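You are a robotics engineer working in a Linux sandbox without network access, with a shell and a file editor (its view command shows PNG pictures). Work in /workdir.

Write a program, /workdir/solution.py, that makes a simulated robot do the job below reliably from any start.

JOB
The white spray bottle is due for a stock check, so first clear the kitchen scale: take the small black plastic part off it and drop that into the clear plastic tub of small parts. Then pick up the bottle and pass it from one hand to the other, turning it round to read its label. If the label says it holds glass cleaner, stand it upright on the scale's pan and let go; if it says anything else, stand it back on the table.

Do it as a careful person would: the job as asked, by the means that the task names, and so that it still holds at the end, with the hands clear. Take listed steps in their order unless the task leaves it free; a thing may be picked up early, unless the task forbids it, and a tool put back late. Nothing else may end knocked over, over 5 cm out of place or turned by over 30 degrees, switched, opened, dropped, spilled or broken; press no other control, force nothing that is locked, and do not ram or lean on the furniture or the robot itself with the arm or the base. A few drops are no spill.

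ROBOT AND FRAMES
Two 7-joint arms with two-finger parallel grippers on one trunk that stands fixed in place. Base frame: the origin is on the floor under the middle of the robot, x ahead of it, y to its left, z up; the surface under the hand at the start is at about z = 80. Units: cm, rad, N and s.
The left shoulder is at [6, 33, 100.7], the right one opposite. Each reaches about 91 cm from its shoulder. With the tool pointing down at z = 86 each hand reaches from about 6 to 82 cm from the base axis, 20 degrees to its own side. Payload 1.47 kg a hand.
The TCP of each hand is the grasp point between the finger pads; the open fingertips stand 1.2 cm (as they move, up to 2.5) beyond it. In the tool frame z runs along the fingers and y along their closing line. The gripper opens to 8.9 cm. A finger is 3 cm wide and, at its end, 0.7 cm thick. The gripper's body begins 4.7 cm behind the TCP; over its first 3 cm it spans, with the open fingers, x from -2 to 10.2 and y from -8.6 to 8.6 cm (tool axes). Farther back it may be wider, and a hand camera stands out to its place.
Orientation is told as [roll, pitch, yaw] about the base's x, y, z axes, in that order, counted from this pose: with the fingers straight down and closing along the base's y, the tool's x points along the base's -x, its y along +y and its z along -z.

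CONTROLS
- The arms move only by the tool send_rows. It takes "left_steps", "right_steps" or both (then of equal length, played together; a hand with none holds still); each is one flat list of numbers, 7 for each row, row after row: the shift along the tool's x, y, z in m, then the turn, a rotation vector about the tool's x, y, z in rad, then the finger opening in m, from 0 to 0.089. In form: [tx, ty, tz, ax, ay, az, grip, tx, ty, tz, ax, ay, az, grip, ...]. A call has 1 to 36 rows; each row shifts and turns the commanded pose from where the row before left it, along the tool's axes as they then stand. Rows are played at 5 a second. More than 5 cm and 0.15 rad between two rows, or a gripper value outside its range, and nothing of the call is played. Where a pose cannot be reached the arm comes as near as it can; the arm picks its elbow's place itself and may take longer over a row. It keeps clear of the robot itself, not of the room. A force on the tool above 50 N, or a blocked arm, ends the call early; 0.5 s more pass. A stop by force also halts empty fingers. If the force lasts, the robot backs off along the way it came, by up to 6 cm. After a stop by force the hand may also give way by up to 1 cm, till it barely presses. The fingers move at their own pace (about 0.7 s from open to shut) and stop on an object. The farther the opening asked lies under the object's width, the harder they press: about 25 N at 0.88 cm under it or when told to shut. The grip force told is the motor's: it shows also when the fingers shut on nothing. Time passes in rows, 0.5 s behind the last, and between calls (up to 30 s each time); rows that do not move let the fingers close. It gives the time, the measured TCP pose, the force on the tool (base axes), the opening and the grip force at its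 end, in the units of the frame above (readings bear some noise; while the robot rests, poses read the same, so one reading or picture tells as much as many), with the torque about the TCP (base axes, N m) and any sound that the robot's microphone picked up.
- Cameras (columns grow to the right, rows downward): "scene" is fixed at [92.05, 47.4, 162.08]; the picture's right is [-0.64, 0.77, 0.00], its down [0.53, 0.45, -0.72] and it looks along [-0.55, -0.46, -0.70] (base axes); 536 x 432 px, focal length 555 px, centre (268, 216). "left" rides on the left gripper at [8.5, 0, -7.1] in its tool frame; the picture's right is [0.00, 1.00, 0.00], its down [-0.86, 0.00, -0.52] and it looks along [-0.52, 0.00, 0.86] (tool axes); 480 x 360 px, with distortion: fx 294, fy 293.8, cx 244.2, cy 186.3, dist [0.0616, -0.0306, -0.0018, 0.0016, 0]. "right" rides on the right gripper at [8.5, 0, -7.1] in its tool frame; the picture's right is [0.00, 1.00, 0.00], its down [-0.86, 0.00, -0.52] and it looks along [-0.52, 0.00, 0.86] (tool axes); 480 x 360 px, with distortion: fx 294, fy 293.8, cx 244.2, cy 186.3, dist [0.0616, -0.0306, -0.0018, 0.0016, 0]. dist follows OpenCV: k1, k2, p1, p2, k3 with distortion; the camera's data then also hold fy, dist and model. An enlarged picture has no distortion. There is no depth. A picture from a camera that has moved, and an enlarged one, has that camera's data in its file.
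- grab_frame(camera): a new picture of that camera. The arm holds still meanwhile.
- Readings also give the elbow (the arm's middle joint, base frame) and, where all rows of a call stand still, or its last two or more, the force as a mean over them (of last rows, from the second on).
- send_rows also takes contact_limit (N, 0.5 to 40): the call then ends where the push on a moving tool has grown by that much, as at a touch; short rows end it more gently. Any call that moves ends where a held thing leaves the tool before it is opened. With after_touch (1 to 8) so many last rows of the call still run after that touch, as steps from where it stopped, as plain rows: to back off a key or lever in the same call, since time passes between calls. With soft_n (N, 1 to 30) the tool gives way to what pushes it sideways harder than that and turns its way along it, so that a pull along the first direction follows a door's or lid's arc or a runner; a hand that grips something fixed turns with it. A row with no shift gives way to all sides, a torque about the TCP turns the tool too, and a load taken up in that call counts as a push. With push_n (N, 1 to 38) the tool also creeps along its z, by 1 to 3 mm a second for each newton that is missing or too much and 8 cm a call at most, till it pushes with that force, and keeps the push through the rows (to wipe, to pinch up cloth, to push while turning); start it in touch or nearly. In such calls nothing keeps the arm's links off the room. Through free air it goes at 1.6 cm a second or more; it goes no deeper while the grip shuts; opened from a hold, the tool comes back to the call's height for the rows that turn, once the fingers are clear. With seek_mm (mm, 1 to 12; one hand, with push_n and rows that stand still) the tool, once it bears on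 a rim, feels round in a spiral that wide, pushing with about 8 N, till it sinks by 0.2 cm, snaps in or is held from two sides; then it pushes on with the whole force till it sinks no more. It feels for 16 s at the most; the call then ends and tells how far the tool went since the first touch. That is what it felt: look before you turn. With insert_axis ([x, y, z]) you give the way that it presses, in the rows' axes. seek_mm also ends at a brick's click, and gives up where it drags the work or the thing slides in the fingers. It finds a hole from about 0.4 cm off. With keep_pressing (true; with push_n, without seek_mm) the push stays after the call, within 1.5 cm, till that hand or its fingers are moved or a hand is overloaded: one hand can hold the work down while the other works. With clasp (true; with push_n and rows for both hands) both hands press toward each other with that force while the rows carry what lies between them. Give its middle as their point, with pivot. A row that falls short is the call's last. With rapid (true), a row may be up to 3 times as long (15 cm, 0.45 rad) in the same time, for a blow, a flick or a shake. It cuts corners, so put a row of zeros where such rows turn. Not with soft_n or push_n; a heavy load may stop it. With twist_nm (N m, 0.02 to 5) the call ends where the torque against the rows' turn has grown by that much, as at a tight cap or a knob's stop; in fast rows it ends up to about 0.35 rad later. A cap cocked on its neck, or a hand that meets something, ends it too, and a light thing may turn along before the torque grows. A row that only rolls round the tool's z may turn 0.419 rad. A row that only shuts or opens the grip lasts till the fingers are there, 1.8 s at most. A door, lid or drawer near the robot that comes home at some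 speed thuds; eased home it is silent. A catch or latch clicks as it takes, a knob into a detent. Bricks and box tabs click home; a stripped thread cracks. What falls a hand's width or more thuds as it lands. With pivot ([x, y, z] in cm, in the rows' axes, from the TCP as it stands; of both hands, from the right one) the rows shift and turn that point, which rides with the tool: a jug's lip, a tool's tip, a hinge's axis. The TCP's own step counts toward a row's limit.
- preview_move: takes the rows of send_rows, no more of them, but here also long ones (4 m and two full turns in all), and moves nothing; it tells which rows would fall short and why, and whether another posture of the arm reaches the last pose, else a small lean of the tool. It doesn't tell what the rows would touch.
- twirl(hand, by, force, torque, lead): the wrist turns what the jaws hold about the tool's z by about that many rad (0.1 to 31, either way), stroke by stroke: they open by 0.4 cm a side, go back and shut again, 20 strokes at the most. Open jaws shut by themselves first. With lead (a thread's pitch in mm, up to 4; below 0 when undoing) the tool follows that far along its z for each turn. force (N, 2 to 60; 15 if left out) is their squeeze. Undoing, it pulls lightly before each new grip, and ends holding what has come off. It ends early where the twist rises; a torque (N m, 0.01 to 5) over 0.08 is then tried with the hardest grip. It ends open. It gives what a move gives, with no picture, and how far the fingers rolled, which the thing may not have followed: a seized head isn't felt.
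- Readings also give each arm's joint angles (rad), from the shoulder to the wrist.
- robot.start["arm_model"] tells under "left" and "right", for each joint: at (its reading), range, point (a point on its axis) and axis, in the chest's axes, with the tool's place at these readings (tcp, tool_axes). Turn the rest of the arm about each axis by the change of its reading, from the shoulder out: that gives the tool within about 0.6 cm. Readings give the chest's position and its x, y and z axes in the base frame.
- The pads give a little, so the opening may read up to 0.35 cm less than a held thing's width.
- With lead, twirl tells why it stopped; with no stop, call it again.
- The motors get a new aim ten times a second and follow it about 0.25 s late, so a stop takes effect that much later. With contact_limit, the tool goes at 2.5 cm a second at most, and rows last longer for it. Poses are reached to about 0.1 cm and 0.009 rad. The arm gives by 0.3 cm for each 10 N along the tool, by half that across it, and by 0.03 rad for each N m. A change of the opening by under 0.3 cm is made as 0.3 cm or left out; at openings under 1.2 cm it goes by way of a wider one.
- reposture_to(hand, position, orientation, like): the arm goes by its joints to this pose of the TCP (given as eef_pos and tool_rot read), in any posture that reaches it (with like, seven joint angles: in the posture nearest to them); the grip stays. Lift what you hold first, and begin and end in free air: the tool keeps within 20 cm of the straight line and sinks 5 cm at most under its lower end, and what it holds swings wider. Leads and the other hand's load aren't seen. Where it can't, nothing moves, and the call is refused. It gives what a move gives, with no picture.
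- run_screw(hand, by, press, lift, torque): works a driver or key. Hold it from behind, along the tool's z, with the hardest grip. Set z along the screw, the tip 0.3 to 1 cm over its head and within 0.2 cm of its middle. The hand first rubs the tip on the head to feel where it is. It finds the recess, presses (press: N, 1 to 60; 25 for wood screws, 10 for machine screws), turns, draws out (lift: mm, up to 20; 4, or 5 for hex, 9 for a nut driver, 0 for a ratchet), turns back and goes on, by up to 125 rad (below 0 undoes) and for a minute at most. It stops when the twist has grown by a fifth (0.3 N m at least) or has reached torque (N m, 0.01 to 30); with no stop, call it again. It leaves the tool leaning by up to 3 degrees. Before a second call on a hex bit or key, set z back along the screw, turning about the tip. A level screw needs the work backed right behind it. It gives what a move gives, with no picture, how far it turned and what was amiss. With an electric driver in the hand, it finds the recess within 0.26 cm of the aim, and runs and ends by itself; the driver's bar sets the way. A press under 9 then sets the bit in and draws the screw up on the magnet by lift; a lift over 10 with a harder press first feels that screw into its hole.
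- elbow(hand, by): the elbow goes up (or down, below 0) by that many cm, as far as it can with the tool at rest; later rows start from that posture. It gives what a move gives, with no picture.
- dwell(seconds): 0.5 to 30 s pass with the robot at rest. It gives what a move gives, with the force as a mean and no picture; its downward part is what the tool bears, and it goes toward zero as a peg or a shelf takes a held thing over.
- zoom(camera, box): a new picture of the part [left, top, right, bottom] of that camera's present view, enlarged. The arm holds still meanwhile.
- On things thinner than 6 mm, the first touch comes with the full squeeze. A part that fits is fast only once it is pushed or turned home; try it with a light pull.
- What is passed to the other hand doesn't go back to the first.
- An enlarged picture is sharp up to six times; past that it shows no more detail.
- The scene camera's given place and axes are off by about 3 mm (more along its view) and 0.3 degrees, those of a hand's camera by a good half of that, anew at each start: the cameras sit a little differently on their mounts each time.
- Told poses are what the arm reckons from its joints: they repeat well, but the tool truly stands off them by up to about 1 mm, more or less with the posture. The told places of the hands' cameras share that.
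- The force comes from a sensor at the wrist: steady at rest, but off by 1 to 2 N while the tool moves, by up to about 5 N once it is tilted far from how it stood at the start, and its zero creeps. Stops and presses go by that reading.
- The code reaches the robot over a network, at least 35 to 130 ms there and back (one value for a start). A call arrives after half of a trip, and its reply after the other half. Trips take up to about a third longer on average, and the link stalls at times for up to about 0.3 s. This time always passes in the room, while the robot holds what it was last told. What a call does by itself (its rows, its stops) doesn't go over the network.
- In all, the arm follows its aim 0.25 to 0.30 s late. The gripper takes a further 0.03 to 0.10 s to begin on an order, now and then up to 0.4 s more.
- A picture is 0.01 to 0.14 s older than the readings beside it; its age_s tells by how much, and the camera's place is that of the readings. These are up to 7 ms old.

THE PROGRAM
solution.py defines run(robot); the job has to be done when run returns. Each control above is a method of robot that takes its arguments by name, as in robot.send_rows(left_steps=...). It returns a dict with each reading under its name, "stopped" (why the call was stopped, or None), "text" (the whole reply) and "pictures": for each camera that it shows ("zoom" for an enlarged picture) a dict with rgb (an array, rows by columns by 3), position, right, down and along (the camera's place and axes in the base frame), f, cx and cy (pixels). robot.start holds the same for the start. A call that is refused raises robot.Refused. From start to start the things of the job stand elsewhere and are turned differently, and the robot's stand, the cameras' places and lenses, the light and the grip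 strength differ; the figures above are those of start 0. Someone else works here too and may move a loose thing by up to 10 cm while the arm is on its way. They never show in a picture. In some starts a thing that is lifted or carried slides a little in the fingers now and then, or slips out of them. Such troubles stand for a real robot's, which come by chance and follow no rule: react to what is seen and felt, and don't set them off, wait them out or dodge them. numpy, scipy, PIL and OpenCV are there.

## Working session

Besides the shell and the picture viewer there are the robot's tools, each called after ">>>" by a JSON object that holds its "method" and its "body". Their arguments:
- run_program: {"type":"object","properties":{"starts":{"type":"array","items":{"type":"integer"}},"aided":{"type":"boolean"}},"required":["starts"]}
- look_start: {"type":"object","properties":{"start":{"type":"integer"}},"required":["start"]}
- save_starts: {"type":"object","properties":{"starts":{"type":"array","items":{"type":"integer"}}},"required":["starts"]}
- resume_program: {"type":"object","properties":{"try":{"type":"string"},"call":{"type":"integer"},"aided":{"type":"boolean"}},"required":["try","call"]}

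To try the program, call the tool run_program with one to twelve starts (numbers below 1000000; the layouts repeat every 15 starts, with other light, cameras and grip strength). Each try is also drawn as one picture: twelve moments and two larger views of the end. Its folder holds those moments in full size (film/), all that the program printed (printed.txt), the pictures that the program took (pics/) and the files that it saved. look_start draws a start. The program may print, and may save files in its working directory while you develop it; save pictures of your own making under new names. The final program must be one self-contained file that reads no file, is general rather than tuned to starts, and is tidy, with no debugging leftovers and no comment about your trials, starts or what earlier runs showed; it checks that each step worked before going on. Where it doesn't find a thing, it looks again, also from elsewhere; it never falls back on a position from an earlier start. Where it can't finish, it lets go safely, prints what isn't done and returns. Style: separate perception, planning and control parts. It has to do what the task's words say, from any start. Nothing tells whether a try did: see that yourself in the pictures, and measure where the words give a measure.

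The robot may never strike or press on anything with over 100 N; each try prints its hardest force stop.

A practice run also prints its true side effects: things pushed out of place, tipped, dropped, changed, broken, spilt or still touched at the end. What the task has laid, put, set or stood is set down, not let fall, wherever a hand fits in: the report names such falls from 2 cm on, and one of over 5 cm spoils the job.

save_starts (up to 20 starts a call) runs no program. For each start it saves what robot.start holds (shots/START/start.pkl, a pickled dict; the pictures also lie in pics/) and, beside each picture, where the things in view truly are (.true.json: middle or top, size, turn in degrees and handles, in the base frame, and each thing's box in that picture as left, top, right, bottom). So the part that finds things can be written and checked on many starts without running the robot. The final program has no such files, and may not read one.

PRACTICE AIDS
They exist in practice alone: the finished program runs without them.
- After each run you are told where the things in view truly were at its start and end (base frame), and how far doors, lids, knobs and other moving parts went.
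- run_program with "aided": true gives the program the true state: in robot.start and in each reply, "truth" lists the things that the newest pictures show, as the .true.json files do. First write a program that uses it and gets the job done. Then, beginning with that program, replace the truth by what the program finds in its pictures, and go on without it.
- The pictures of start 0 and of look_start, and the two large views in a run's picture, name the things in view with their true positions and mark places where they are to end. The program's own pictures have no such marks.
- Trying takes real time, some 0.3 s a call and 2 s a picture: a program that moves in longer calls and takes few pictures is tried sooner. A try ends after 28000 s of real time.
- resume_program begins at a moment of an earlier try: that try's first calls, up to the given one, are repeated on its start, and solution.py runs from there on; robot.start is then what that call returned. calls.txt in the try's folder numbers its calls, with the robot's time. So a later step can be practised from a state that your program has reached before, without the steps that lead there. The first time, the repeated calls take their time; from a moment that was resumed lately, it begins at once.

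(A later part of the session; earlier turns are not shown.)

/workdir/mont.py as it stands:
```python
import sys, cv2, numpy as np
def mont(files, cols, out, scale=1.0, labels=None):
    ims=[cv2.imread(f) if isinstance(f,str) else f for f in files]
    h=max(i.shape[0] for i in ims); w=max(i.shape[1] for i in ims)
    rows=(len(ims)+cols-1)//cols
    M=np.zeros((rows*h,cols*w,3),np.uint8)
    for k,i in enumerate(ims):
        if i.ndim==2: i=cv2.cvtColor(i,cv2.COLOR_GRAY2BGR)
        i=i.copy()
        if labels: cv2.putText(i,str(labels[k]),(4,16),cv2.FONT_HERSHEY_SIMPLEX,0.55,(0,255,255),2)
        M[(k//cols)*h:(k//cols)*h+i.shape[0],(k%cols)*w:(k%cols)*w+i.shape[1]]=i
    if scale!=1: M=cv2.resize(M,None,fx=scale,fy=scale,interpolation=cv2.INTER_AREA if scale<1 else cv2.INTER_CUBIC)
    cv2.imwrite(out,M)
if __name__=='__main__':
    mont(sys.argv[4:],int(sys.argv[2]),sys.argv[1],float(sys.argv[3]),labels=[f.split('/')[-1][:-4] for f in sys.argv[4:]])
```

```bash
cd /workdir && cat dev/t11.py dev/rec.py dev/harness.py dev/ed.py; ls runs | tail -20
```

```text
exec(open('dev/rec.py').read())
V,R=loadrec('027_start93')
ims=[]
for n,a,k,t in R:
    if n=='fit_bottle' and 'pivot' in k and len(a[0])==1:
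        f=fit_bottle(*a,**k); tr=t['spray bottle']
        print('guess',a[1].origin,round(np.degrees(a[1].tilt)),'fit',f.frame.origin,round(np.degrees(f.frame.tilt)),round(f.score,1),f.trusted,'true',tr['centre'],tr['tilt'])
        if len(ims)<3: ims.append(overlay(a[0][0],f.frame))
        c=a[1].place(k['pivot'])
        for s in (-0.3,-0.15,0.15,0.3):
            r=turn(a[3]*s); g=Frame(c+r@(a[1].origin-c),r@a[1].axes)
            f=fit_bottle(a[0],g,*a[2:],**k); print('     ',s,f.frame.origin,round(np.degrees(f.frame.tilt)),round(f.score,1),f.trusted)
cv2.imwrite('view/a.png',np.hstack(ims))
import pickle,sys,time,numpy as np,cv2
sys.path.insert(0,'/workdir')
from mont import mont
import glob
for _f in sorted(glob.glob('/workdir/src/[a-g]_*.py')): exec(open(_f).read())
np.set_printoptions(precision=2,suppress=True,linewidth=200)
def loadrec(run):
    P,R=pickle.load(open(f'/workdir/runs/{run}/rec.pkl','rb'))
    V=[View(p,o) for p,o in P]
    def un(x):
        if isinstance(x,tuple) and len(x) and isinstance(x[0],str):
            return V[x[1]] if x[0]=='view' else Frame(x[1],x[2])
        if isinstance(x,list): return [un(y) for y in x]
        return x
    return V,[(n,[un(x) for x in a],{q:un(x) for q,x in k.items()},t) for n,a,k,t in R]
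def bgr(v): return np.ascontiguousarray(v.rgb[...,::-1].astype(np.uint8))
def true_frame(t):
    y=np.radians(t['yaw'])+np.pi; return Frame.level(np.array(t['centre'])-0.22*heading(y)-[0,0,13.5],y)
def overlay(v,f):
    m=BottleMatch(v,f); im=bgr(v)
    if not m.usable: return im
    m.zoom=1.0; m.corner=np.zeros(2); m.clear=np.zeros(im.shape[:2]); c=m.draw(f)
    for k,col in ((1,(0,0,255)),(2,(0,255,255))):
        cs,_=cv2.findContours((c==k).astype(np.uint8),cv2.RETR_LIST,cv2.CHAIN_APPROX_NONE); cv2.drawContours(im,cs,-1,col,1)
    return im


# ---------------- development harness (not part of the final program)
import pickle as _pk, time as _tm, builtins as _bi
_LOG=open('log.txt','w'); _REC=[]
def _log(*a): _bi.print(*a,file=_LOG,flush=True)
def print(*a): _bi.print(*a); _log('PRINT',*a)
def _fmt(v):
    if isinstance(v,BottleFit): return f'{_fmt(v.frame)} s={v.score:.1f} {v.trusted}'
    if isinstance(v,Frame): return f'{np.round(v.origin,2)} yaw {np.degrees(v.yaw):.1f} tilt {np.degrees(v.tilt):.1f}'
    if isinstance(v,Pose): return f'{np.round(v.place,2)} az {v.azimuth:.2f} lean {v.lean:.2f}'
    if isinstance(v,np.ndarray): return str(np.round(v,2))
    return str(v)
_DEPTH=[0]; _TRUTH={}
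def _spy(name):
    f=globals()[name]
    def g(*a,**k):
        _DEPTH[0]+=1; t=_tm.time()
        try: r=f(*a,**k)
        finally: _DEPTH[0]-=1
        if not _DEPTH[0]:
            _log('  ',name,_fmt(r),f'({_tm.time()-t:.1f}s)')
            def pack(x):
                if isinstance(x,View): return ('view',x._n)
                if isinstance(x,Frame): return ('frame',x.origin,x.axes)
                if isinstance(x,list): return [pack(y) for y in x]
                if isinstance(x,Grid): return None
                return x
            if name!='release_ways': _REC.append((name,[pack(x) for x in a],{q:pack(x) for q,x in k.items()},dict(_TRUTH)))
        return r
    globals()[name]=g
for _n in [n for n in ['find_scale','find_part_on_scale','find_fallen_part','find_tub','tub_is_at','tub_has_gained_part','find_standing_bottle','find_bottle','part_is_at','held_part_offset','fit_bottle','read_label','release_ways'] if n in globals()]: _spy(_n)
_PICS=[]; _vi=View.__init__
def _vinit(self,picture,opening=None):
    _vi(self,picture,opening); self._n=len(_PICS); _PICS.append((picture,opening))
View.__init__=_vinit
_call=Link.call; _N=[0]
def _lcall(self,control,**a):
    r=_call(self,control,**a); _N[0]+=1
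    for t in r.get('truth') or []: _TRUTH[t['name']]=t
    if control in('grab_frame','zoom'):
        _log(_N[0],control,a['camera'],'view',len(_PICS),*[f"{t['name'][:6]} {t['centre']} {t['yaw']} {t['tilt']}" for t in r.get('truth') or [] if t['name'] in('swivel housing','spray bottle')])
    else:
        h='left' if 'left_steps' in a or a.get('hand')=='left' else 'right'
        _log(_N[0],control[:4],h[0],'t',r['t'],r[h+'_eef_pos'],'q',np.round(r[h+'_joint angles'],1),'F',r[h+'_force'],'w',r[h+'_grip_width'],r['stopped'] or '',*[f'{k}={v}' for k,v in r.items() if 'sound' in k or 'heard' in k])
    return r
Link.call=_lcall
_run=run
import os as _os
def run(robot):
    try: _run(robot)
    finally: _pk.dump((_PICS,_REC),open('rec.pkl','wb'))

#HOOK
def sub(path, old, new):
    s=open(path).read(); assert s.count(old)==1,(path,s.count(old),old[:60]); open(path,'w').write(s.replace(old,new))
def between(path, a, b, new):
    s=open(path).read(); assert s.count(a)==1,(a,s.count(a)); i=s.index(a); j=s.index(b,i+1) if b else len(s); open(path,'w').write(s[:i]+new+s[j:])
A,B,C,D,E,F,G=[f'/workdir/src/{n}.py' for n in 'a_head b_percep c_bottle d_label e_plan f_ctrl g_job'.split()]
027_start85
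027_start86
027_start87
027_start88
027_start89
027_start90
027_start91
027_start92
027_start93
027_start94
027_start95
027_start96
028_start200
028_start201
028_start202
028_start92
028_start94
028_start97
028_start98
028_start99
```

```bash
cd /workdir && cat src/a_head.py src/d_label.py
```

```text
"""Stock check of a spray bottle with a two-armed robot.

The right hand clears the black part off the scale into the tub. The left hand
lifts the bottle by its head and turns it before the right hand's camera, which
reads the label. The right hand takes the bottle over by its body and stands it
on the scale (glass cleaner) or back on the table (anything else).

Parts: geometry, perception, planning, control, and the job itself.
Lengths are in cm, angles in rad, forces in N; places are in the base frame.
"""
import functools
import itertools
import string
from collections import namedtuple

import cv2
import numpy as np
from numpy.lib.stride_tricks import sliding_window_view
from PIL import Image, ImageDraw, ImageFont
from scipy import ndimage
from scipy.sparse.csgraph import connected_components
from scipy.spatial.transform import Rotation

# Sizes of the things.
TABLE_Z = 80.0
SCALE_HALF = (10.85, 8.35)      # from the display's end to the far end, and across
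SCALE_CORNER = 2.0
SCALE_Z = TABLE_Z + 1.8
PAN_OFFSET = 1.8                # the pan's middle lies this far beyond the scale's
BUTTON = (-8.6, -5.45)          # the tare button and the display on the scale's top
DISPLAY = (-8.6, 0.0)
PART_RADIUS = 1.2
PART_HEIGHT = 1.3
PART_MOST_WEIGHT = 1.5
TUB_RADIUS = 4.45
TUB_FLOOR_RADIUS = 3.4
TUB_Z = TABLE_Z + 4.7
BOTTLE_HEIGHT = 27.0
HEAD_WIDTH = 2.4
BODY_WIDTH = 5.6
WANTED_PRODUCT = "GLASS CLEANER"

# The stretch of table that is searched: x from, x to, y from, y to.
WORK_AREA = (22.0, 96.0, -50.0, 50.0)


class Failure(Exception):
    """The job cannot be carried on."""


# ======================================================================
# Geometry
# ======================================================================

UP = np.array([0.0, 0.0, 1.0])
TOOL_DOWN = np.diag([-1.0, 1.0, -1.0])


def wrap(angle):
    return (angle + np.pi) % (2 * np.pi) - np.pi


def heading(angle):
    """The level unit vector at this angle from the base's x."""
    return np.array([np.cos(angle), np.sin(angle), 0.0])


def bearing(vector):
    return np.arctan2(vector[1], vector[0])


def turn(rotation_vector):
    return cv2.Rodrigues(np.asarray(rotation_vector, float))[0]


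def turn_vector(matrix):
    return Rotation.from_matrix(matrix).as_rotvec()


def at_height(place, z):
    return np.array([place[0], place[1], z])


def flat_distance(a, b):
    return float(np.hypot(a[0] - b[0], a[1] - b[1]))


class Frame(namedtuple("Frame", "origin axes")):
    """A place and three axes (the columns of a matrix)."""

    @classmethod
    def level(cls, origin, yaw):
        return cls(np.asarray(origin, float), turn(UP * yaw))

    @property
    def yaw(self):
        return bearing(self.axes[:, 0])

    @property
    def tilt(self):
        return float(np.arccos(np.clip(self.axes[2, 2], -1.0, 1.0)))

    def place(self, local):
        return self.origin + np.asarray(local, float) @ self.axes.T

    def local(self, points):
        return (np.asarray(points, float) - self.origin) @ self.axes

    def carry(self, inner):
        """Where a frame that is given in this one lies."""
        return Frame(self.place(inner.origin), self.axes @ inner.axes)

    def relative(self, outer):
        """Another frame, told in this one."""
        return Frame(self.local(outer.origin), self.axes.T @ outer.axes)

    def inverse(self):
        return Frame(-self.origin @ self.axes, self.axes.T)


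HAND_CAMERA = Frame(np.array([8.5, 0.0, -7.1]),
                    np.array([[0.0, 1.0, 0.0], [-0.857, 0.0, -0.515], [-0.515, 0.0, 0.857]]).T)
FULL_OPENING = 8.9


def fingertip_reach(opening):
    """How far the fingertips stand beyond the TCP; they advance as they shut."""
    return float(np.interp(opening, (0.0, 2.5, 4.5, 7.0, FULL_OPENING), (2.5, 2.45, 2.28, 1.85, 1.2)))


def finger_corners(opening):
    """Corners of a hull round each finger and its links, in the tool's frame."""
    tip, inner = fingertip_reach(opening) + 0.2, opening / 2 - 0.15
    outline = [(1.7, inner, tip), (1.7, inner + 1.2, tip), (1.9, inner, -4.5), (1.9, inner + 4.0, -4.5)]
    return [np.array([(sx * x, sy * y, z) for x, y, z in outline for sx in (-1, 1)]) for sy in (-1, 1)]


def climb(score, start, steps, halvings):
    """Pattern search for the highest score near start, along one axis at a time or two together."""
    best = np.array(start, float)
    top = score(best)
    straight = np.diag(steps)
    slanting = [a + sign * b for a, b in itertools.combinations(straight, 2) for sign in (-1, 1)]
    for size in 0.5 ** np.arange(halvings + 1):
        for _ in range(15):
            before = best
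            for moves in (straight, slanting):
                for move, sign in itertools.product(moves, (-size, size)):
                    while (value := score(best + sign * move)) > top:
                        best, top = best + sign * move, value
                if best is not before:
                    break
            else:
                break
    return best, top


# ======================================================================
# Perception: the label
# ======================================================================

PRINT_DENSITY = 40.0        # pixels per cm of a flattened face
PRINT_SIZES = (0.3, 2.4)    # letters from this height to that are read
CAPITAL = 20                # rows of a capital letter as it is matched
ABOVE, BELOW = 2, 6         # further rows over it and under its baseline
LETTER_COST = 18.0
MOST_MISFIT = 0.37
LOOKALIKES = str.maketrans("IiftOoQ", "LLLLGGG", " ")

Reading = namedtuple("Reading", "text misfit area")


def label_surface(bottle, eye):
    """Evenly spaced points of the face that is toward the eye, in rows and columns as it is read."""
    side = np.sign(bottle.local(eye)[1])
    half_length, half_thickness = BODY_HALF
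    share = np.linspace(0.95, -0.95, 200) * side
    x = half_length * share
    y = half_thickness * side * (1 - np.abs(share) ** BODY_SQUARENESS) ** (1 / BODY_SQUARENESS)
    arc = np.r_[0.0, np.cumsum(np.hypot(np.diff(x), np.diff(y)))]
    columns = np.arange(0.0, arc[-1], 1 / PRINT_DENSITY)
    heights = np.arange(10.5, 1.0, -1 / PRINT_DENSITY)[:, None]
    x, y, z = np.broadcast_arrays(np.interp(columns, arc, x), np.interp(columns, arc, y), heights)
    return bottle.place(np.stack([x, y, z], axis=-1))


def ink_masks(face):
    """Where a flattened face is lighter, and where darker, than its surroundings, by several margins."""
    grey = blur(face @ np.float32([0.45, 0.45, 0.1]), 0.7)
    window = np.ones((int(0.5 * PRINT_DENSITY) | 1,) * 2)
    high, low = (blur(extreme(grey, window), 3.0) for extreme in (cv2.dilate, cv2.erode))
    lead = (grey - (high + low) / 2) / np.maximum(high - low, 0.6 * high + 5.0)
    return [sign * lead > margin for sign in (1, -1) for margin in (0.06, 0.2)]


def print_lines(ink):
    """Masks of the rows of letter-sized marks that stand side by side."""
    _, marks, stats, _ = cv2.connectedComponentsWithStats(ink.astype(np.uint8), connectivity=4)
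    sizes = stats[:, 3] / PRINT_DENSITY
    numbers = np.flatnonzero((sizes > PRINT_SIZES[0]) & (sizes < PRINT_SIZES[1]))
    left, top, width, height = stats[numbers, :4].T
    lesser, greater = np.minimum.outer(height, height), np.maximum.outer(height, height)
    gap = np.maximum.outer(left, left) - np.minimum.outer(left + width, left + width)
    overlap = np.minimum.outer(top + height, top + height) - np.maximum.outer(top, top)
    beside = (gap < 1.1 * greater) & (gap > -0.4 * lesser) & (overlap > 0.7 * lesser) & (greater < 1.6 * lesser)
    count, lines = connected_components(beside, directed=False)
    return [np.isin(marks, numbers[lines == k]) for k in range(count) if np.sum(lines == k) >= 3]


def straightened(line, capital_share):
    """A line's mask, made level, upright and of the templates' size; its capitals are
    taken to have this share of the height of its tallest letters."""
    inked = np.flatnonzero(line.any(axis=0))
    tops, bottoms = np.argmax(line, axis=0), len(line) - np.argmax(line[::-1], axis=0)
    size = np.percentile((bottoms - tops)[inked], 80)
    stretches = np.array_split(inked, max(int(len(inked) / size), 3))
    feet = np.array([stretch[np.argmax(bottoms[stretch])] for stretch in stretches])
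    weights = np.ones(len(feet))
    for _ in range(5):
        baseline = np.poly1d(np.polyfit(feet, bottoms[feet], 2 if len(feet) > 6 else 1, w=weights))
        weights = 1 / (1 + ((bottoms[feet] - baseline(feet)) / (0.06 * size)) ** 2)
    rises = np.array([np.max(baseline(stretch) - tops[stretch]) for stretch in stretches])
    step = max(capital_share * np.median(rises[rises >= 0.85 * np.percentile(rises, 80)]) / CAPITAL, 0.5)
    x = np.arange(inked[0] - 8 * step, inked[-1] + 8 * step, step)
    up = (ABOVE + CAPITAL - 0.5 - np.arange(ABOVE + CAPITAL + BELOW))[:, None] * step
    smooth = blur(line.astype(np.float32), 0.7 * step)
    strips = (cv2.remap(smooth, np.float32(x + up * slant), np.float32(baseline(x) - 0.5 - up), cv2.INTER_LINEAR)
              for slant in np.arange(-0.15, 0.36, 0.05))
    return max(strips, key=lambda strip: np.sum(np.diff(strip.sum(axis=0)) ** 2))


def strokes(ink):
    """For each column of a line, how much of its outline faces up, down, left and right in each row."""
    down, right = np.gradient(blur(ink, 0.6))
    return np.vstack([blur(np.maximum(slope, 0), 1.0)[::2] for slope in (down, -down, right, -right)]) * 6.0


def alphabets():
    """Drawings of all letters, in two typefaces and several weights."""
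    font = ImageFont.load_default(120)

    def set_in_type(letter, weight):
        canvas = Image.new("L", (220, 220))
        ImageDraw.Draw(canvas).text((30, 150), letter, 255, font, "ls", stroke_width=weight)
        return np.asarray(canvas)

    def written(letter, weight):
        canvas = np.zeros((220, 220), np.uint8)
        return cv2.putText(canvas, letter, (30, 150), cv2.FONT_HERSHEY_SIMPLEX, 4.0, 255, 10 + 2 * weight)

    return [{letter: draw(letter, weight) / np.float32(255) for letter in string.ascii_letters}
            for draw in (set_in_type, written) for weight in (1, 4, 7, 10)]


@functools.cache
def letter_templates():
    """For each width in columns, the letters that may be so wide and their pictures."""
    templates = {}
    for alphabet in alphabets():
        inked = np.flatnonzero(alphabet["H"].any(axis=1))
        step = len(inked) / CAPITAL
        rows = slice(round(inked[0] - ABOVE * step), round(inked[-1] + 1 + BELOW * step))
        for letter, drawing in alphabet.items():
            drawing = drawing[rows, drawing.any(axis=0)]
            natural = drawing.shape[1] / step
            for width in range(max(round(0.6 * natural), 2), round(1.3 * natural) + 1):
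                small = cv2.resize(drawing, (width, ABOVE + CAPITAL + BELOW), interpolation=cv2.INTER_AREA)
                small = strokes(np.pad(small, ((0, 0), (6, 6))))[:, 6:-6]
                templates.setdefault(width, []).append((letter, small.ravel()))
    return {width: ([letter for letter, _ in entries], np.array([picture for _, picture in entries]))
            for width, entries in templates.items()}


def spell(strip):
    """The letters that explain a straightened line best, and the share of its ink that they miss."""
    strip, fits = strokes(strip), {}
    for width, (letters, pictures) in letter_templates().items():
        if width <= strip.shape[1]:
            windows = sliding_window_view(strip, (len(strip), width))[0].reshape(-1, pictures.shape[1])
            misses = (windows ** 2).sum(axis=1)[:, None] - 2 * windows @ pictures.T + (pictures ** 2).sum(axis=1)
            fits[width] = misses.min(axis=1) + LETTER_COST, [letters[k] for k in misses.argmin(axis=1)]
    blank = (strip ** 2).sum(axis=0)
    best = [(0.0, "")]      # for the columns up to each: the least miss and its text
    for end in range(1, len(blank) + 1):
        options = [(best[-1][0] + blank[end - 1], best[-1][1] + " ")]
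        for width, (misses, letters) in fits.items():
            if (start := end - width) >= 0:
                options.append((best[start][0] + misses[start], best[start][1] + letters[start]))
        best.append(min(options))
    miss, spaced = best[-1]
    words = (word.replace(" ", "") for word in spaced.split(" " * (CAPITAL // 3)))
    return " ".join(filter(None, words)), miss / (blank.sum() + 1e-6)


def read_print(faces):
    """The legible lines of large print, from the top down, each from the flattening that suits it best."""
    readings = [Reading(*spell(straightened(line, share)), line)
                for face in faces for ink in ink_masks(face) for line in print_lines(ink) for share in (1.0, 0.92)]
    legible = [reading for reading in readings if reading.misfit < MOST_MISFIT]
    kept = []
    for reading in sorted(legible, key=lambda r: r.misfit / np.sqrt(r.area.any(axis=0).sum())):
        if not any(np.any(reading.area & other.area) for other in kept):
            kept.append(reading)
    return [reading.text for reading in sorted(kept, key=lambda r: np.nonzero(r.area)[0].mean())]


def read_label(view, bottle):
    surface = label_surface(bottle, view.camera.origin)
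    return read_print(view.sample(view.rgb, surface + shift * bottle.axes[:, 0]) for shift in (-0.4, 0.0, 0.4))


def misspellings(lines, phrase):
    """The fewest letters in which any stretch of these lines differs from the phrase."""
    text, phrase = ("".join(words).translate(LOOKALIKES).upper() for words in (lines, phrase))
    edits = list(range(len(phrase) + 1))
    fewest = edits[-1]
    for seen in text:
        before, edits = edits, [0]
        for k, wanted in enumerate(phrase):
            edits.append(min(before[k] + (seen != wanted), before[k + 1] + 1, edits[k] + 1))
        fewest = min(fewest, edits[-1])
    return fewest


def names_wanted_product(lines):
    return misspellings(lines, WANTED_PRODUCT) <= 1


def names_other_product(lines):
    """Whether the lines hold a name that cannot be a misreading of the wanted one."""
    return misspellings(lines, WANTED_PRODUCT) > 3 and any(len(line) > 6 for line in lines)
```

```bash
cd /workdir && cat src/e_plan.py src/f_ctrl.py
```

```text
# ======================================================================
# Planning
# ======================================================================

SAFE_Z = TABLE_Z + BOTTLE_HEIGHT + 9.0      # at this height a hand passes over everything


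class Pose(namedtuple("Pose", "place azimuth lean")):
    """A pose of the tool. With no lean the fingers point down and the camera is on the
    azimuth's side; lean swings the fingers toward the azimuth. The azimuth is not
    wrapped, so that it tells which way round the wrist has turned."""

    @classmethod
    def of(cls, frame, near_azimuth):
        azimuth = near_azimuth + wrap(bearing(frame.axes[:, 1]) + np.pi / 2 - near_azimuth)
        fingers = frame.axes[:, 2]
        return cls(frame.origin, azimuth, np.arctan2(fingers @ heading(azimuth), -fingers[2]))

    @property
    def frame(self):
        out = heading(self.azimuth)
        x = out * np.cos(self.lean) + UP * np.sin(self.lean)
        z = out * np.sin(self.lean) - UP * np.cos(self.lean)
        return Frame(np.asarray(self.place, float), np.column_stack([x, np.cross(z, x), z]))

    def shifted(self, shift):
        return self._replace(place=self.place + np.asarray(shift, float))

    def drawn_back(self, distance):
        return self.shifted(-distance * self.frame.axes[:, 2])

    def withdrawn(self, distance):
        """Away from what stands between the fingers: level if the tool leans far, else along
        the fingers, but only till they are clear above the bottle."""
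        if abs(self.lean) < 0.6:
            return self.drawn_back(np.clip(SAFE_Z + 2.0 - self.place[2], 0.0, distance))
        return self.shifted(-distance * np.sign(self.lean) * heading(self.azimuth))

    def at_height(self, z):
        return self._replace(place=at_height(self.place, z))

    def toward(self, other, share):
        return Pose(*(a + (b - a) * share for a, b in zip(self, other)))

    def steps_to(self, other, step, turn_step):
        """How many steps of this length or turn the way to another pose takes."""
        swing = np.hypot(other.azimuth - self.azimuth, other.lean - self.lean)
        return max(np.linalg.norm(other.place - self.place) / step, swing / turn_step)


def pose_error(frame, pose):
    """The distance between a frame and a pose, a tenth of a rad counting as 1.5 cm."""
    step = frame.relative(pose.frame)
    return float(np.linalg.norm(step.origin) + 15.0 * np.linalg.norm(turn_vector(step.axes)))


def approaching(way, distance):
    """A way, led in by a pose to look from."""
    return [way[0].drawn_back(distance), *way]


def camera_pose(eye, azimuth, lean):
    """The tool's pose that puts its camera at this place."""
    pose = Pose(np.zeros(3), azimuth, lean)
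    return pose.shifted(eye - pose.frame.place(HAND_CAMERA.origin))


HAND_BALLS = np.array([   # x, y, z in the tool's frame, and radius
    (0, -3.5, 0, 2.2), (0, 3.5, 0, 2.2), (0, -5.8, -5.5, 2.8), (0, 5.8, -5.5, 2.8),
    (0, -2, -9, 4.5), (0, 2, -9, 4.5), (8.5, 0, -7.8, 2.3), (-5, 0, -9, 2.8),
    (0, 0, -15, 4.5), (0, 0, -20, 4.8), (0, 0, -25, 5.2)])
LINK_RADIUS = 5.5
LEAST_ELBOW_BEND = 0.6      # the arm is at full stretch a little below this


class ArmModel:
    """The kinematics of one arm, to try ways out before they are moved."""

    def __init__(self, start, side):
        model = start["arm_model"][side]
        chest = Frame(np.array(start["chest position"], float), np.array(start["chest axes"], float).T)
        self.rest, self.limits = np.array(model["at"]), np.array(model["range"])
        self.limits[3, 0] = LEAST_ELBOW_BEND
        self.points = chest.place(model["point"])
        axes = np.array(model["axis"]) @ chest.axes.T
        self.axes = axes / np.linalg.norm(axes, axis=1, keepdims=True)
        self.tool = chest.carry(Frame(np.array(model["tcp"]), np.array(model["tool_axes"]).T))
        self.shoulder = self.points[0]

    def forward(self, joints):
        """The tool's frame, and a point and the axis of each joint."""
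        moved = Frame(np.zeros(3), np.eye(3))
        points, axes = [], []
        for point, axis, change in zip(self.points, self.axes, joints - self.rest):
            points.append(moved.place(point))
            axes.append(moved.axes @ axis)
            rotation = turn(axis * change)
            moved = moved.carry(Frame(point - rotation @ point, rotation))
        return moved.carry(self.tool), np.array(points), np.array(axes)

    def solve(self, joints, goal):
        """Joint angles near the given ones that bring the tool to the goal, or None."""
        for _ in range(30):
            tool, points, axes = self.forward(joints)
            error = np.r_[(goal.origin - tool.origin) / 30, turn_vector(goal.axes @ tool.axes.T)]
            if np.linalg.norm(error) < 0.004:
                return joints
            jacobian = np.vstack([np.cross(axes, tool.origin - points).T / 30, axes.T])
            change = jacobian.T @ np.linalg.solve(jacobian @ jacobian.T + 0.002 * np.eye(6), error)
            joints = np.clip(joints + change * min(1.0, 0.3 / np.abs(change).max()), *self.limits.T)
        return None

    def balls(self, joints):
        """Balls that hold the hand and the forearm: their middles and radii."""
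        tool, points, _ = self.forward(joints)
        forearm = np.linspace(points[3], points[5], 7)
        return (np.vstack([tool.place(HAND_BALLS[:, :3]), forearm]),
                np.r_[HAND_BALLS[:, 3], np.full(len(forearm), LINK_RADIUS)])

    def clearance(self, joints, way, obstacle):
        """The least gap to the obstacle's points along a way of poses; None if out of reach."""
        gap = np.inf
        for first, second in zip(way, way[1:]):
            count = int(first.steps_to(second, 4.0, 0.25)) + 1
            for k in range(1, count + 1):
                joints = self.solve(joints, first.toward(second, k / count).frame)
                if joints is None:
                    return None
                if obstacle is not None:
                    middles, radii = self.balls(joints)
                    gaps = np.linalg.norm(middles[:, None] - obstacle, axis=-1).min(axis=1) - radii
                    gap = min(gap, gaps.min())
            if abs(joints[-1]) > self.limits[-1, 1] - 0.15:
                return None
        return gap

    def choose(self, joints, start, ways, bottle=None):
        """The first way that is in reach and well clear of the bottle, else the clearest."""
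        obstacle = None if bottle is None else bottle.place(PIECE_CORNERS)
        best, widest = None, 0.0
        for way in ways:
            gap = self.clearance(joints, [start, *way], obstacle)
            if gap is not None and gap > widest:
                best, widest = way, gap
            if widest > 3.5:
                break
        return best


def turns_near(azimuth, period, near):
    """Azimuths a whole number of periods from the given one, the nearest first."""
    first = azimuth + period * np.round((near - azimuth) / period)
    return sorted((first + k * period for k in range(-2, 3)), key=lambda a: abs(a - near))


# The black part's way from the scale into the tub.

PART_OPENING = 4.6
FINGER_HALF_WIDTH = 1.5
TIP_CLEARANCE = 0.3
TUB_CONTENTS_Z = TABLE_Z + 1.7
CARRY_Z = TUB_Z + 4.2


def part_grip(part, azimuth, lean):
    """Upright fingers hold the part toward the camera, so that it can be let go near the
    tub's wall; leaning ones hold it by their lower corners."""
    pose = Pose(np.zeros(3), azimuth, lean)
    corner = pose.frame.place((-FINGER_HALF_WIDTH, 0.0, fingertip_reach(2 * PART_RADIUS)))
    ahead = np.interp(lean, (0.0, 0.3, 0.6), (2.0, 0.9, 0.5))
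    return pose.shifted(part - ahead * heading(azimuth) + UP * (TIP_CLEARANCE - PART_HEIGHT / 2) - corner)


def finger_obstacles(scale, tub, clutter):
    """Points of all that the fingers are to keep off: the tare button, the tub's wall and the clutter."""
    button = [scale.place(circle(radius, 24) + (*BUTTON, 1.0)) for radius in (0.4, 0.8, 1.2)]
    wall = [at_height(tub, z) + circle(np.interp(z, (TABLE_Z, TUB_Z), (TUB_FLOOR_RADIUS, TUB_RADIUS)), 96)
            for z in np.linspace(TABLE_Z + 1.0, TUB_Z, 4)]
    return np.vstack([*button, *wall, clutter])


def part_approaches(part, shoulder, obstacles, tub, tried_grips):
    """Ways to the part, each a pose to look from and the grip. The best come first: upright,
    off the obstacles, not looking through the tub, and unlike the grips that were tried in vain."""
    outward = bearing(part - shoulder)

    def cost(grip):
        x, y, z = grip.frame.local(obstacles).T
        back = fingertip_reach(PART_OPENING) - z
        hits = (back > 0) & (np.abs(x) < FINGER_HALF_WIDTH + 0.3) & (np.abs(y) < PART_OPENING / 2 + 1.1 + 0.4 * back)
        sight = np.linspace(part, grip.frame.place(HAND_CAMERA.origin), 20)
        hidden = any(flat_distance(point, tub) < TUB_RADIUS + 0.6 and point[2] < TUB_Z + 0.3 for point in sight)
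        repeats = sum(pose_error(grip.frame, tried) < 4.0 for tried in tried_grips)
        return hits.sum() + 25 * (hidden + repeats) + 8.0 * grip.lean + abs(grip.azimuth - outward)

    grips = [part_grip(part, outward + swing, lean)
             for lean in (0.0, 0.3, 0.5, 0.7) for swing in np.linspace(-1.6, 1.6, 11)]
    return (approaching([grip], 8.0) for grip in sorted(grips, key=cost))


def tub_approaches(tub, shoulder):
    """Ways to the tub with the least lean first: a pose to look from, and two beyond the
    tub's middle that prove that all of the tub is in reach."""
    outward = bearing(tub - shoulder)
    for lean in np.arange(0.1, 1.15, 0.1):
        for swing in (0.0, 0.3, 0.6, -0.3):
            over = Pose(at_height(tub, CARRY_Z), outward + swing, lean)
            beyond = over.shifted(heading(outward) * 2.0)
            look = over.shifted(UP * 1.0 - heading(over.azimuth) * (8.0 - 5.0 * lean))
            yield [look, beyond, beyond.at_height(TUB_Z)]


def fingers_fit_in_tub(pose, opening, tub):
    tip, half = fingertip_reach(opening), opening / 2
    edges = pose.frame.place([(sx * FINGER_HALF_WIDTH, sy * (half + 0.7 + 0.15 * back), tip - back)
                              for sx in (-1, 1) for sy in (-1, 1) for back in np.arange(0, 6, 0.5)])
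    low = edges[edges[:, 2] < TUB_Z + 0.4]
    wall = np.interp(low[:, 2], (TABLE_Z, TUB_Z), (TUB_FLOOR_RADIUS, TUB_RADIUS - 0.4)) - 0.2
    return bool(np.all(np.linalg.norm(low[:, :2] - tub[:2], axis=1) < wall) and np.all(low[:, 2] > TUB_CONTENTS_Z))


def release_ways(tub, contents, part_offset, opening, approach):
    """Ways to let the part go, each a pose over the tub and one in it. The best come first:
    low, and over a patch of the floor that is free of the tub's contents."""
    held = np.array([part_offset, 0.0, fingertip_reach(2 * PART_RADIUS) + TIP_CLEARANCE])
    offsets = np.vstack([np.zeros(3)] + [circle(radius, 24) for radius in (0.6, 1.0, 1.3, 1.6, 1.9)])
    options = []
    for offset, swing in itertools.product(offsets, (0.0, 0.25, -0.25)):
        gaps = np.linalg.norm(contents[:, :2] - (tub + offset)[:2], axis=1) - PART_RADIUS
        crowding = contents[:, 2] @ np.exp(-(np.maximum(gaps, 0.0) / 0.6) ** 2)
        turned = Pose(np.zeros(3), approach.azimuth + swing, approach.lean)
        for height in np.arange(1.6, 6.5, 0.2):
            pose = turned.shifted(at_height(tub + offset, TABLE_Z + height) - turned.frame.place(held))
            if fingers_fit_in_tub(pose, opening, tub):
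                options.append((crowding + 0.03 * height + 0.01 * abs(swing), pose))
                break
    return ([pose.at_height(CARRY_Z), pose] for _, pose in sorted(options, key=lambda option: option[0]))


# The bottle's way.

HEAD_GRIP_Z = 24.9          # heights of the grips above the bottle's foot
BODY_GRIP_Z = 8.5
NECK_GRIP = np.array([-0.35, 0.0, 18.6])     # a little away from the trigger
NECK_OPENING = 5.0
BODY_GRIP_SHORT = 1.3       # the TCP stops this far short of the bottle's axis
BODY_GRIP_LEAN = 1.4
LIFT = 3.0
APPROACH = np.pi / 2        # the taking hand comes from the right


def handover_spot(scale):
    """The bottle's foot at the handover: over the bare table to the left of the scale."""
    x = np.clip(scale.origin[0] - 3.0, 42.0, 52.0)
    return np.array([x, scale.origin[1] + 24.0, TABLE_Z + LIFT])


def reading_pose(spot, distance=26.0):
    """The taking hand held level, its camera looking at all of the bottle."""
    return camera_pose(spot - heading(APPROACH) * distance + UP * 24.0, APPROACH, np.pi / 2)


def watching_pose(target):
    """The giving hand out of the way, its camera on the bottle's face around the target."""
    return camera_pose(at_height(target - heading(-0.2) * 28.0, SAFE_Z + 4.0), np.pi - 0.2, -0.3)


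def head_grip(bottle, azimuth):
    return Pose(bottle.place(UP * HEAD_GRIP_Z), azimuth, 0.0)


def body_grip(bottle, near_azimuth):
    """The grip across the body's thickness, from the side away from the trigger."""
    local = Pose(np.array([-BODY_GRIP_SHORT, 0.0, BODY_GRIP_Z]), 0.0, BODY_GRIP_LEAN)
    return Pose.of(bottle.carry(local.frame), near_azimuth)


def carrying_pose(in_hand, foot, azimuth):
    """The tool's pose at which a bottle, held as in_hand, is upright with its foot at this place."""
    neck = in_hand.axes[:, 2]
    pose = Pose(np.zeros(3), azimuth, np.arctan2(neck[0], -neck[2]))
    return pose.shifted(foot - pose.frame.place(in_hand.origin))


def carrying_ways(in_hand, foot, goals, azimuth):
    """Ways that lift the bottle a little and bring it over a goal, only just clear of the scale's top."""
    height = SCALE_Z + 1.5
    raised = carrying_pose(in_hand, at_height(foot, max(height, foot[2] + 0.7)), azimuth)
    for goal, swing in itertools.product(goals, (0.0, -0.3, 0.3, -0.6, 0.6, -1.2, 1.2)):
        yield [raised, carrying_pose(in_hand, at_height(goal, height), azimuth + swing)]


def raising_way(bottle, azimuth, lean, swing):
    """Poses that take a lying bottle by its neck and tip it up over the edge of its foot,
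    turning it by swing about the vertical meanwhile."""
    grip = Pose(bottle.place(NECK_GRIP), azimuth, lean).drawn_back(1.0)
    edge = bottle.place((*(-np.round(bottle.axes[2, :2]) * BODY_HALF), 0.0))
    hinge = np.cross(bottle.axes[:, 2], UP)
    hinge *= bottle.tilt / np.linalg.norm(hinge)
    way = [grip]
    for share in np.linspace(0.0, 1.0, 7)[1:]:
        rotation = turn(UP * swing * share ** 2) @ turn(hinge * share)
        tool = Frame(edge + UP * share + rotation @ (grip.place - edge), rotation @ grip.frame.axes)
        way.append(Pose.of(tool, way[-1].azimuth))
    return way


def raising_choices(bottle, near_azimuth):
    """Azimuth, lean and swing for raising_way; the hand leans over the head as far as its camera lets it."""
    headward = bearing(bottle.axes[:, 2])
    for swing in (0.0, 0.7, -0.7, 1.4, -1.4, 2.1, -2.1):
        for azimuth in turns_near(headward, np.pi, near_azimuth)[:3]:
            leans = (-0.3, 0.0) if np.cos(azimuth - headward) > 0 else (0.6, 0.3, 0.0)
            yield from ((azimuth, lean, swing) for lean in leans)

# ======================================================================
# Control
# ======================================================================

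class Setback(Exception):
    """A step went otherwise than planned and has to be begun again."""


class Slipped(Setback):
    """What a hand held has left it."""


Pace = namedtuple("Pace", "step turn")      # the most that one row shifts and turns
BRISK, STEADY, SLOW, CREEPING = Pace(4.0, 0.13), Pace(2.2, 0.13), Pace(1.0, 0.08), Pace(0.25, 0.03)
ROWS_PER_CALL = 36
LOAD_CHANGE = 5.0
LEAST_WEIGHT = 2.0
MOST_HALTS = 15
USUAL_JOINTS = np.array([0.9, -0.4, -0.3, 1.9, -0.1, 1.7, -2.5])    # fingers down, azimuth pi


class Link:
    """The robot with its latest readings, and its cameras."""

    def __init__(self, robot):
        self.robot = robot
        self.readings = dict(robot.start)

    def call(self, control, **arguments):
        try:
            reply = getattr(self.robot, control)(**arguments)
        except self.robot.Refused as refusal:
            raise Failure(f"{control} was refused: {refusal}") from refusal
        self.readings.update(reply)
        return reply

    def view(self, picture, camera):
        return View(picture, None if camera == "scene" else self.readings[f"{camera}_grip_width"])

    def look(self, camera):
        return self.view(self.call("grab_frame", camera=camera)["pictures"][camera], camera)

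    def look_closer(self, camera, present, points):
        """An enlarged picture of these points; present is the camera's present view."""
        left, top, right, bottom = box = present.box_round(points)
        if min(right - left, bottom - top) < 12:
            return present
        return self.view(self.call("zoom", camera=camera, box=box)["pictures"]["zoom"], camera)


class Hand:
    """One arm with its gripper."""

    def __init__(self, link, side):
        self.link, self.side = link, side
        self.model = ArmModel(link.robot.start, side)
        self.azimuth = np.pi
        self.opening = FULL_OPENING
        self.held_width = None
        self.empty_force = np.zeros(3)
        self.weight = 0.0

    def read(self, name):
        return self.link.readings[f"{self.side}_{name}"]

    @property
    def frame(self):
        axes = Rotation.from_euler("xyz", self.read("tool_rot")).as_matrix() @ TOOL_DOWN
        return Frame(np.array(self.read("eef_pos"), float), axes)

    @property
    def pose(self):
        return Pose.of(self.frame, self.azimuth)

    @property
    def joints(self):
        return np.array(self.read("joint angles"), float)

    def look(self):
        return self.link.look(self.side)

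    def choose(self, ways, what, bottle=None):
        """The best of these ways. If there is none, an empty hand goes to its usual posture for a fresh start."""
        way = self.model.choose(self.joints, self.pose, ways, bottle)
        if way is None:
            if self.held_width is None:
                self.take_usual_posture()
            raise Setback(f"the {self.side} hand has no clear way to {what}")
        return way

    def send(self, rows, **options):
        """Play rows; gives why they were stopped, or None."""
        steps = [float(value) for row in rows for value in row]
        stopped = self.link.call("send_rows", **{f"{self.side}_steps": steps}, **options)["stopped"]
        if self.held_width is not None and self.read("grip_width") < 0.4 * self.held_width:
            self.held_width = None
            raise Slipped(f"it slipped out of the {self.side} hand")
        return stopped

    def row(self, shift=(0, 0, 0), swing=(0, 0, 0)):
        return [*(np.asarray(shift) / 100), *swing, min(self.opening / 100, 0.089)]

    def travel(self, way, pace, **options):
        """Go through the poses, easing in and out of each; gives why it was stopped, or None."""
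        poses, last = [], self.pose
        for goal in way:
            count = int(np.ceil(last.steps_to(goal, *pace)))
            shares = np.cumsum([0.5] + [1.0] * max(count - 1, 0) + [0.5])
            poses += [last.toward(goal, share / shares[-1]) for share in shares]
            last = goal
        frames = [self.frame] + [pose.frame for pose in poses]
        rows = [self.row(step.origin, turn_vector(step.axes))
                for step in (a.relative(b) for a, b in zip(frames, frames[1:]))]
        for first in range(0, len(rows), ROWS_PER_CALL):
            try:
                stopped = self.send(rows[first:first + ROWS_PER_CALL], **options)
            finally:
                self.follow_azimuth(poses[first:first + ROWS_PER_CALL])
            if stopped:
                return stopped
        return None

    def follow_azimuth(self, poses):
        """Keep count of the wrist's turns, from the planned pose nearest to where the tool got."""
        here = self.frame
        self.azimuth = min(reversed(poses), key=lambda pose: pose_error(here, pose)).azimuth

    def move(self, *way, pace=BRISK):
        """Move through free air, and check that the tool got there."""
        stopped = self.travel(way, pace)
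        if not stopped and 0.35 < pose_error(self.frame, way[-1]) < 4.0:
            stopped = self.travel(way[-1:], pace)
        if stopped or pose_error(self.frame, way[-1]) > 1.2:
            raise Setback(f"the {self.side} hand did not get through: {stopped or 'it fell short'}")

    def feel_toward(self, goal, force=4.0):
        """Move slowly until the goal or a touch; gives whether it touched."""
        return bool(self.travel([goal], SLOW, contact_limit=force))

    def carry(self, *way):
        """Move slowly with a heavy load. The hand halts whenever the force on it changes,
        and goes on only if it still bears the load and has met nothing."""
        for goal in way:
            for _ in range(MOST_HALTS):
                halted = self.travel([goal], SLOW, contact_limit=LOAD_CHANGE)
                if not self.bears_load:
                    raise Setback(f"the load has come off the {self.side} hand")
                if np.linalg.norm(self.added_force[:2]) > LOAD_CHANGE:
                    raise Setback(f"the {self.side} hand's load has met something")
                if not halted:
                    break
            else:
                raise Setback(f"the {self.side} hand's load does not get through")

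    def lower_load(self, depth):
        """Lower the load by this much at most, until what is under it bears it or halts it twice."""
        goal = self.pose.shifted(-depth * UP)
        for _ in range(MOST_HALTS):
            height = self.pose.place[2]
            halted = self.travel([goal], CREEPING, contact_limit=max(0.6 * self.weight, 3.0))
            if not self.bears_load or halted and height - self.pose.place[2] < 0.1:
                return
            if not halted:
                break
        raise Setback(f"the {self.side} hand's load did not touch down")

    def set_fingers(self, opening):
        self.opening = opening
        if self.send([self.row()] * 2):
            self.send([self.row()] * 2)

    def open(self, opening=FULL_OPENING):
        self.held_width = None
        self.set_fingers(min(opening, FULL_OPENING))

    def grip(self, least, most):
        """Shut the fingers, and check that they hold something of this width."""
        self.empty_force = np.array(self.read("force"))
        self.set_fingers(0.0)
        width = self.read("grip_width")
        if not least <= width <= most:
            raise Setback(f"the {self.side} hand shut on {width:.1f} cm, not on what it was to take")
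        self.held_width = width

    @property
    def added_force(self):
        """The force that has come onto the hand since it gripped."""
        return np.array(self.read("force")) - self.empty_force

    def weigh_load(self):
        self.weight = -self.added_force[2]
        if self.weight < LEAST_WEIGHT:
            raise Setback(f"the {self.side} hand bears no load")

    @property
    def bears_load(self):
        return -self.added_force[2] > max(0.65 * self.weight, LEAST_WEIGHT)

    @property
    def is_in_odd_posture(self):
        return np.abs(self.joints - USUAL_JOINTS).max() > 1.5

    def take_usual_posture(self):
        """Go high over the table, and bring the joints to their usual angles there."""
        high = self.model.shoulder + (32.0, 0.0, 24.0)
        self.rise()
        self.travel([self.pose._replace(place=high)], BRISK)
        self.link.call("reposture_to", hand=self.side, position=high.tolist(),
                       orientation=[0.0, 0.0, 0.0], like=USUAL_JOINTS.tolist())
        self.azimuth = np.pi

    def rise(self, z=SAFE_Z):
        """Go straight up to this height, with a lean at which the arm reaches that far."""
        pose = self.pose
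        if pose.place[2] < z - 0.5:
            leans = (np.clip(pose.lean, -0.3, 0.7), 0.4, -0.4, 0.8, -0.8)
            ways = [[pose.at_height(z)._replace(lean=lean)] for lean in leans]
            self.travel(self.model.choose(self.joints, pose, ways) or ways[0], BRISK)
            if self.pose.place[2] < z - 4.0:
                raise Setback(f"the {self.side} hand cannot rise")
```

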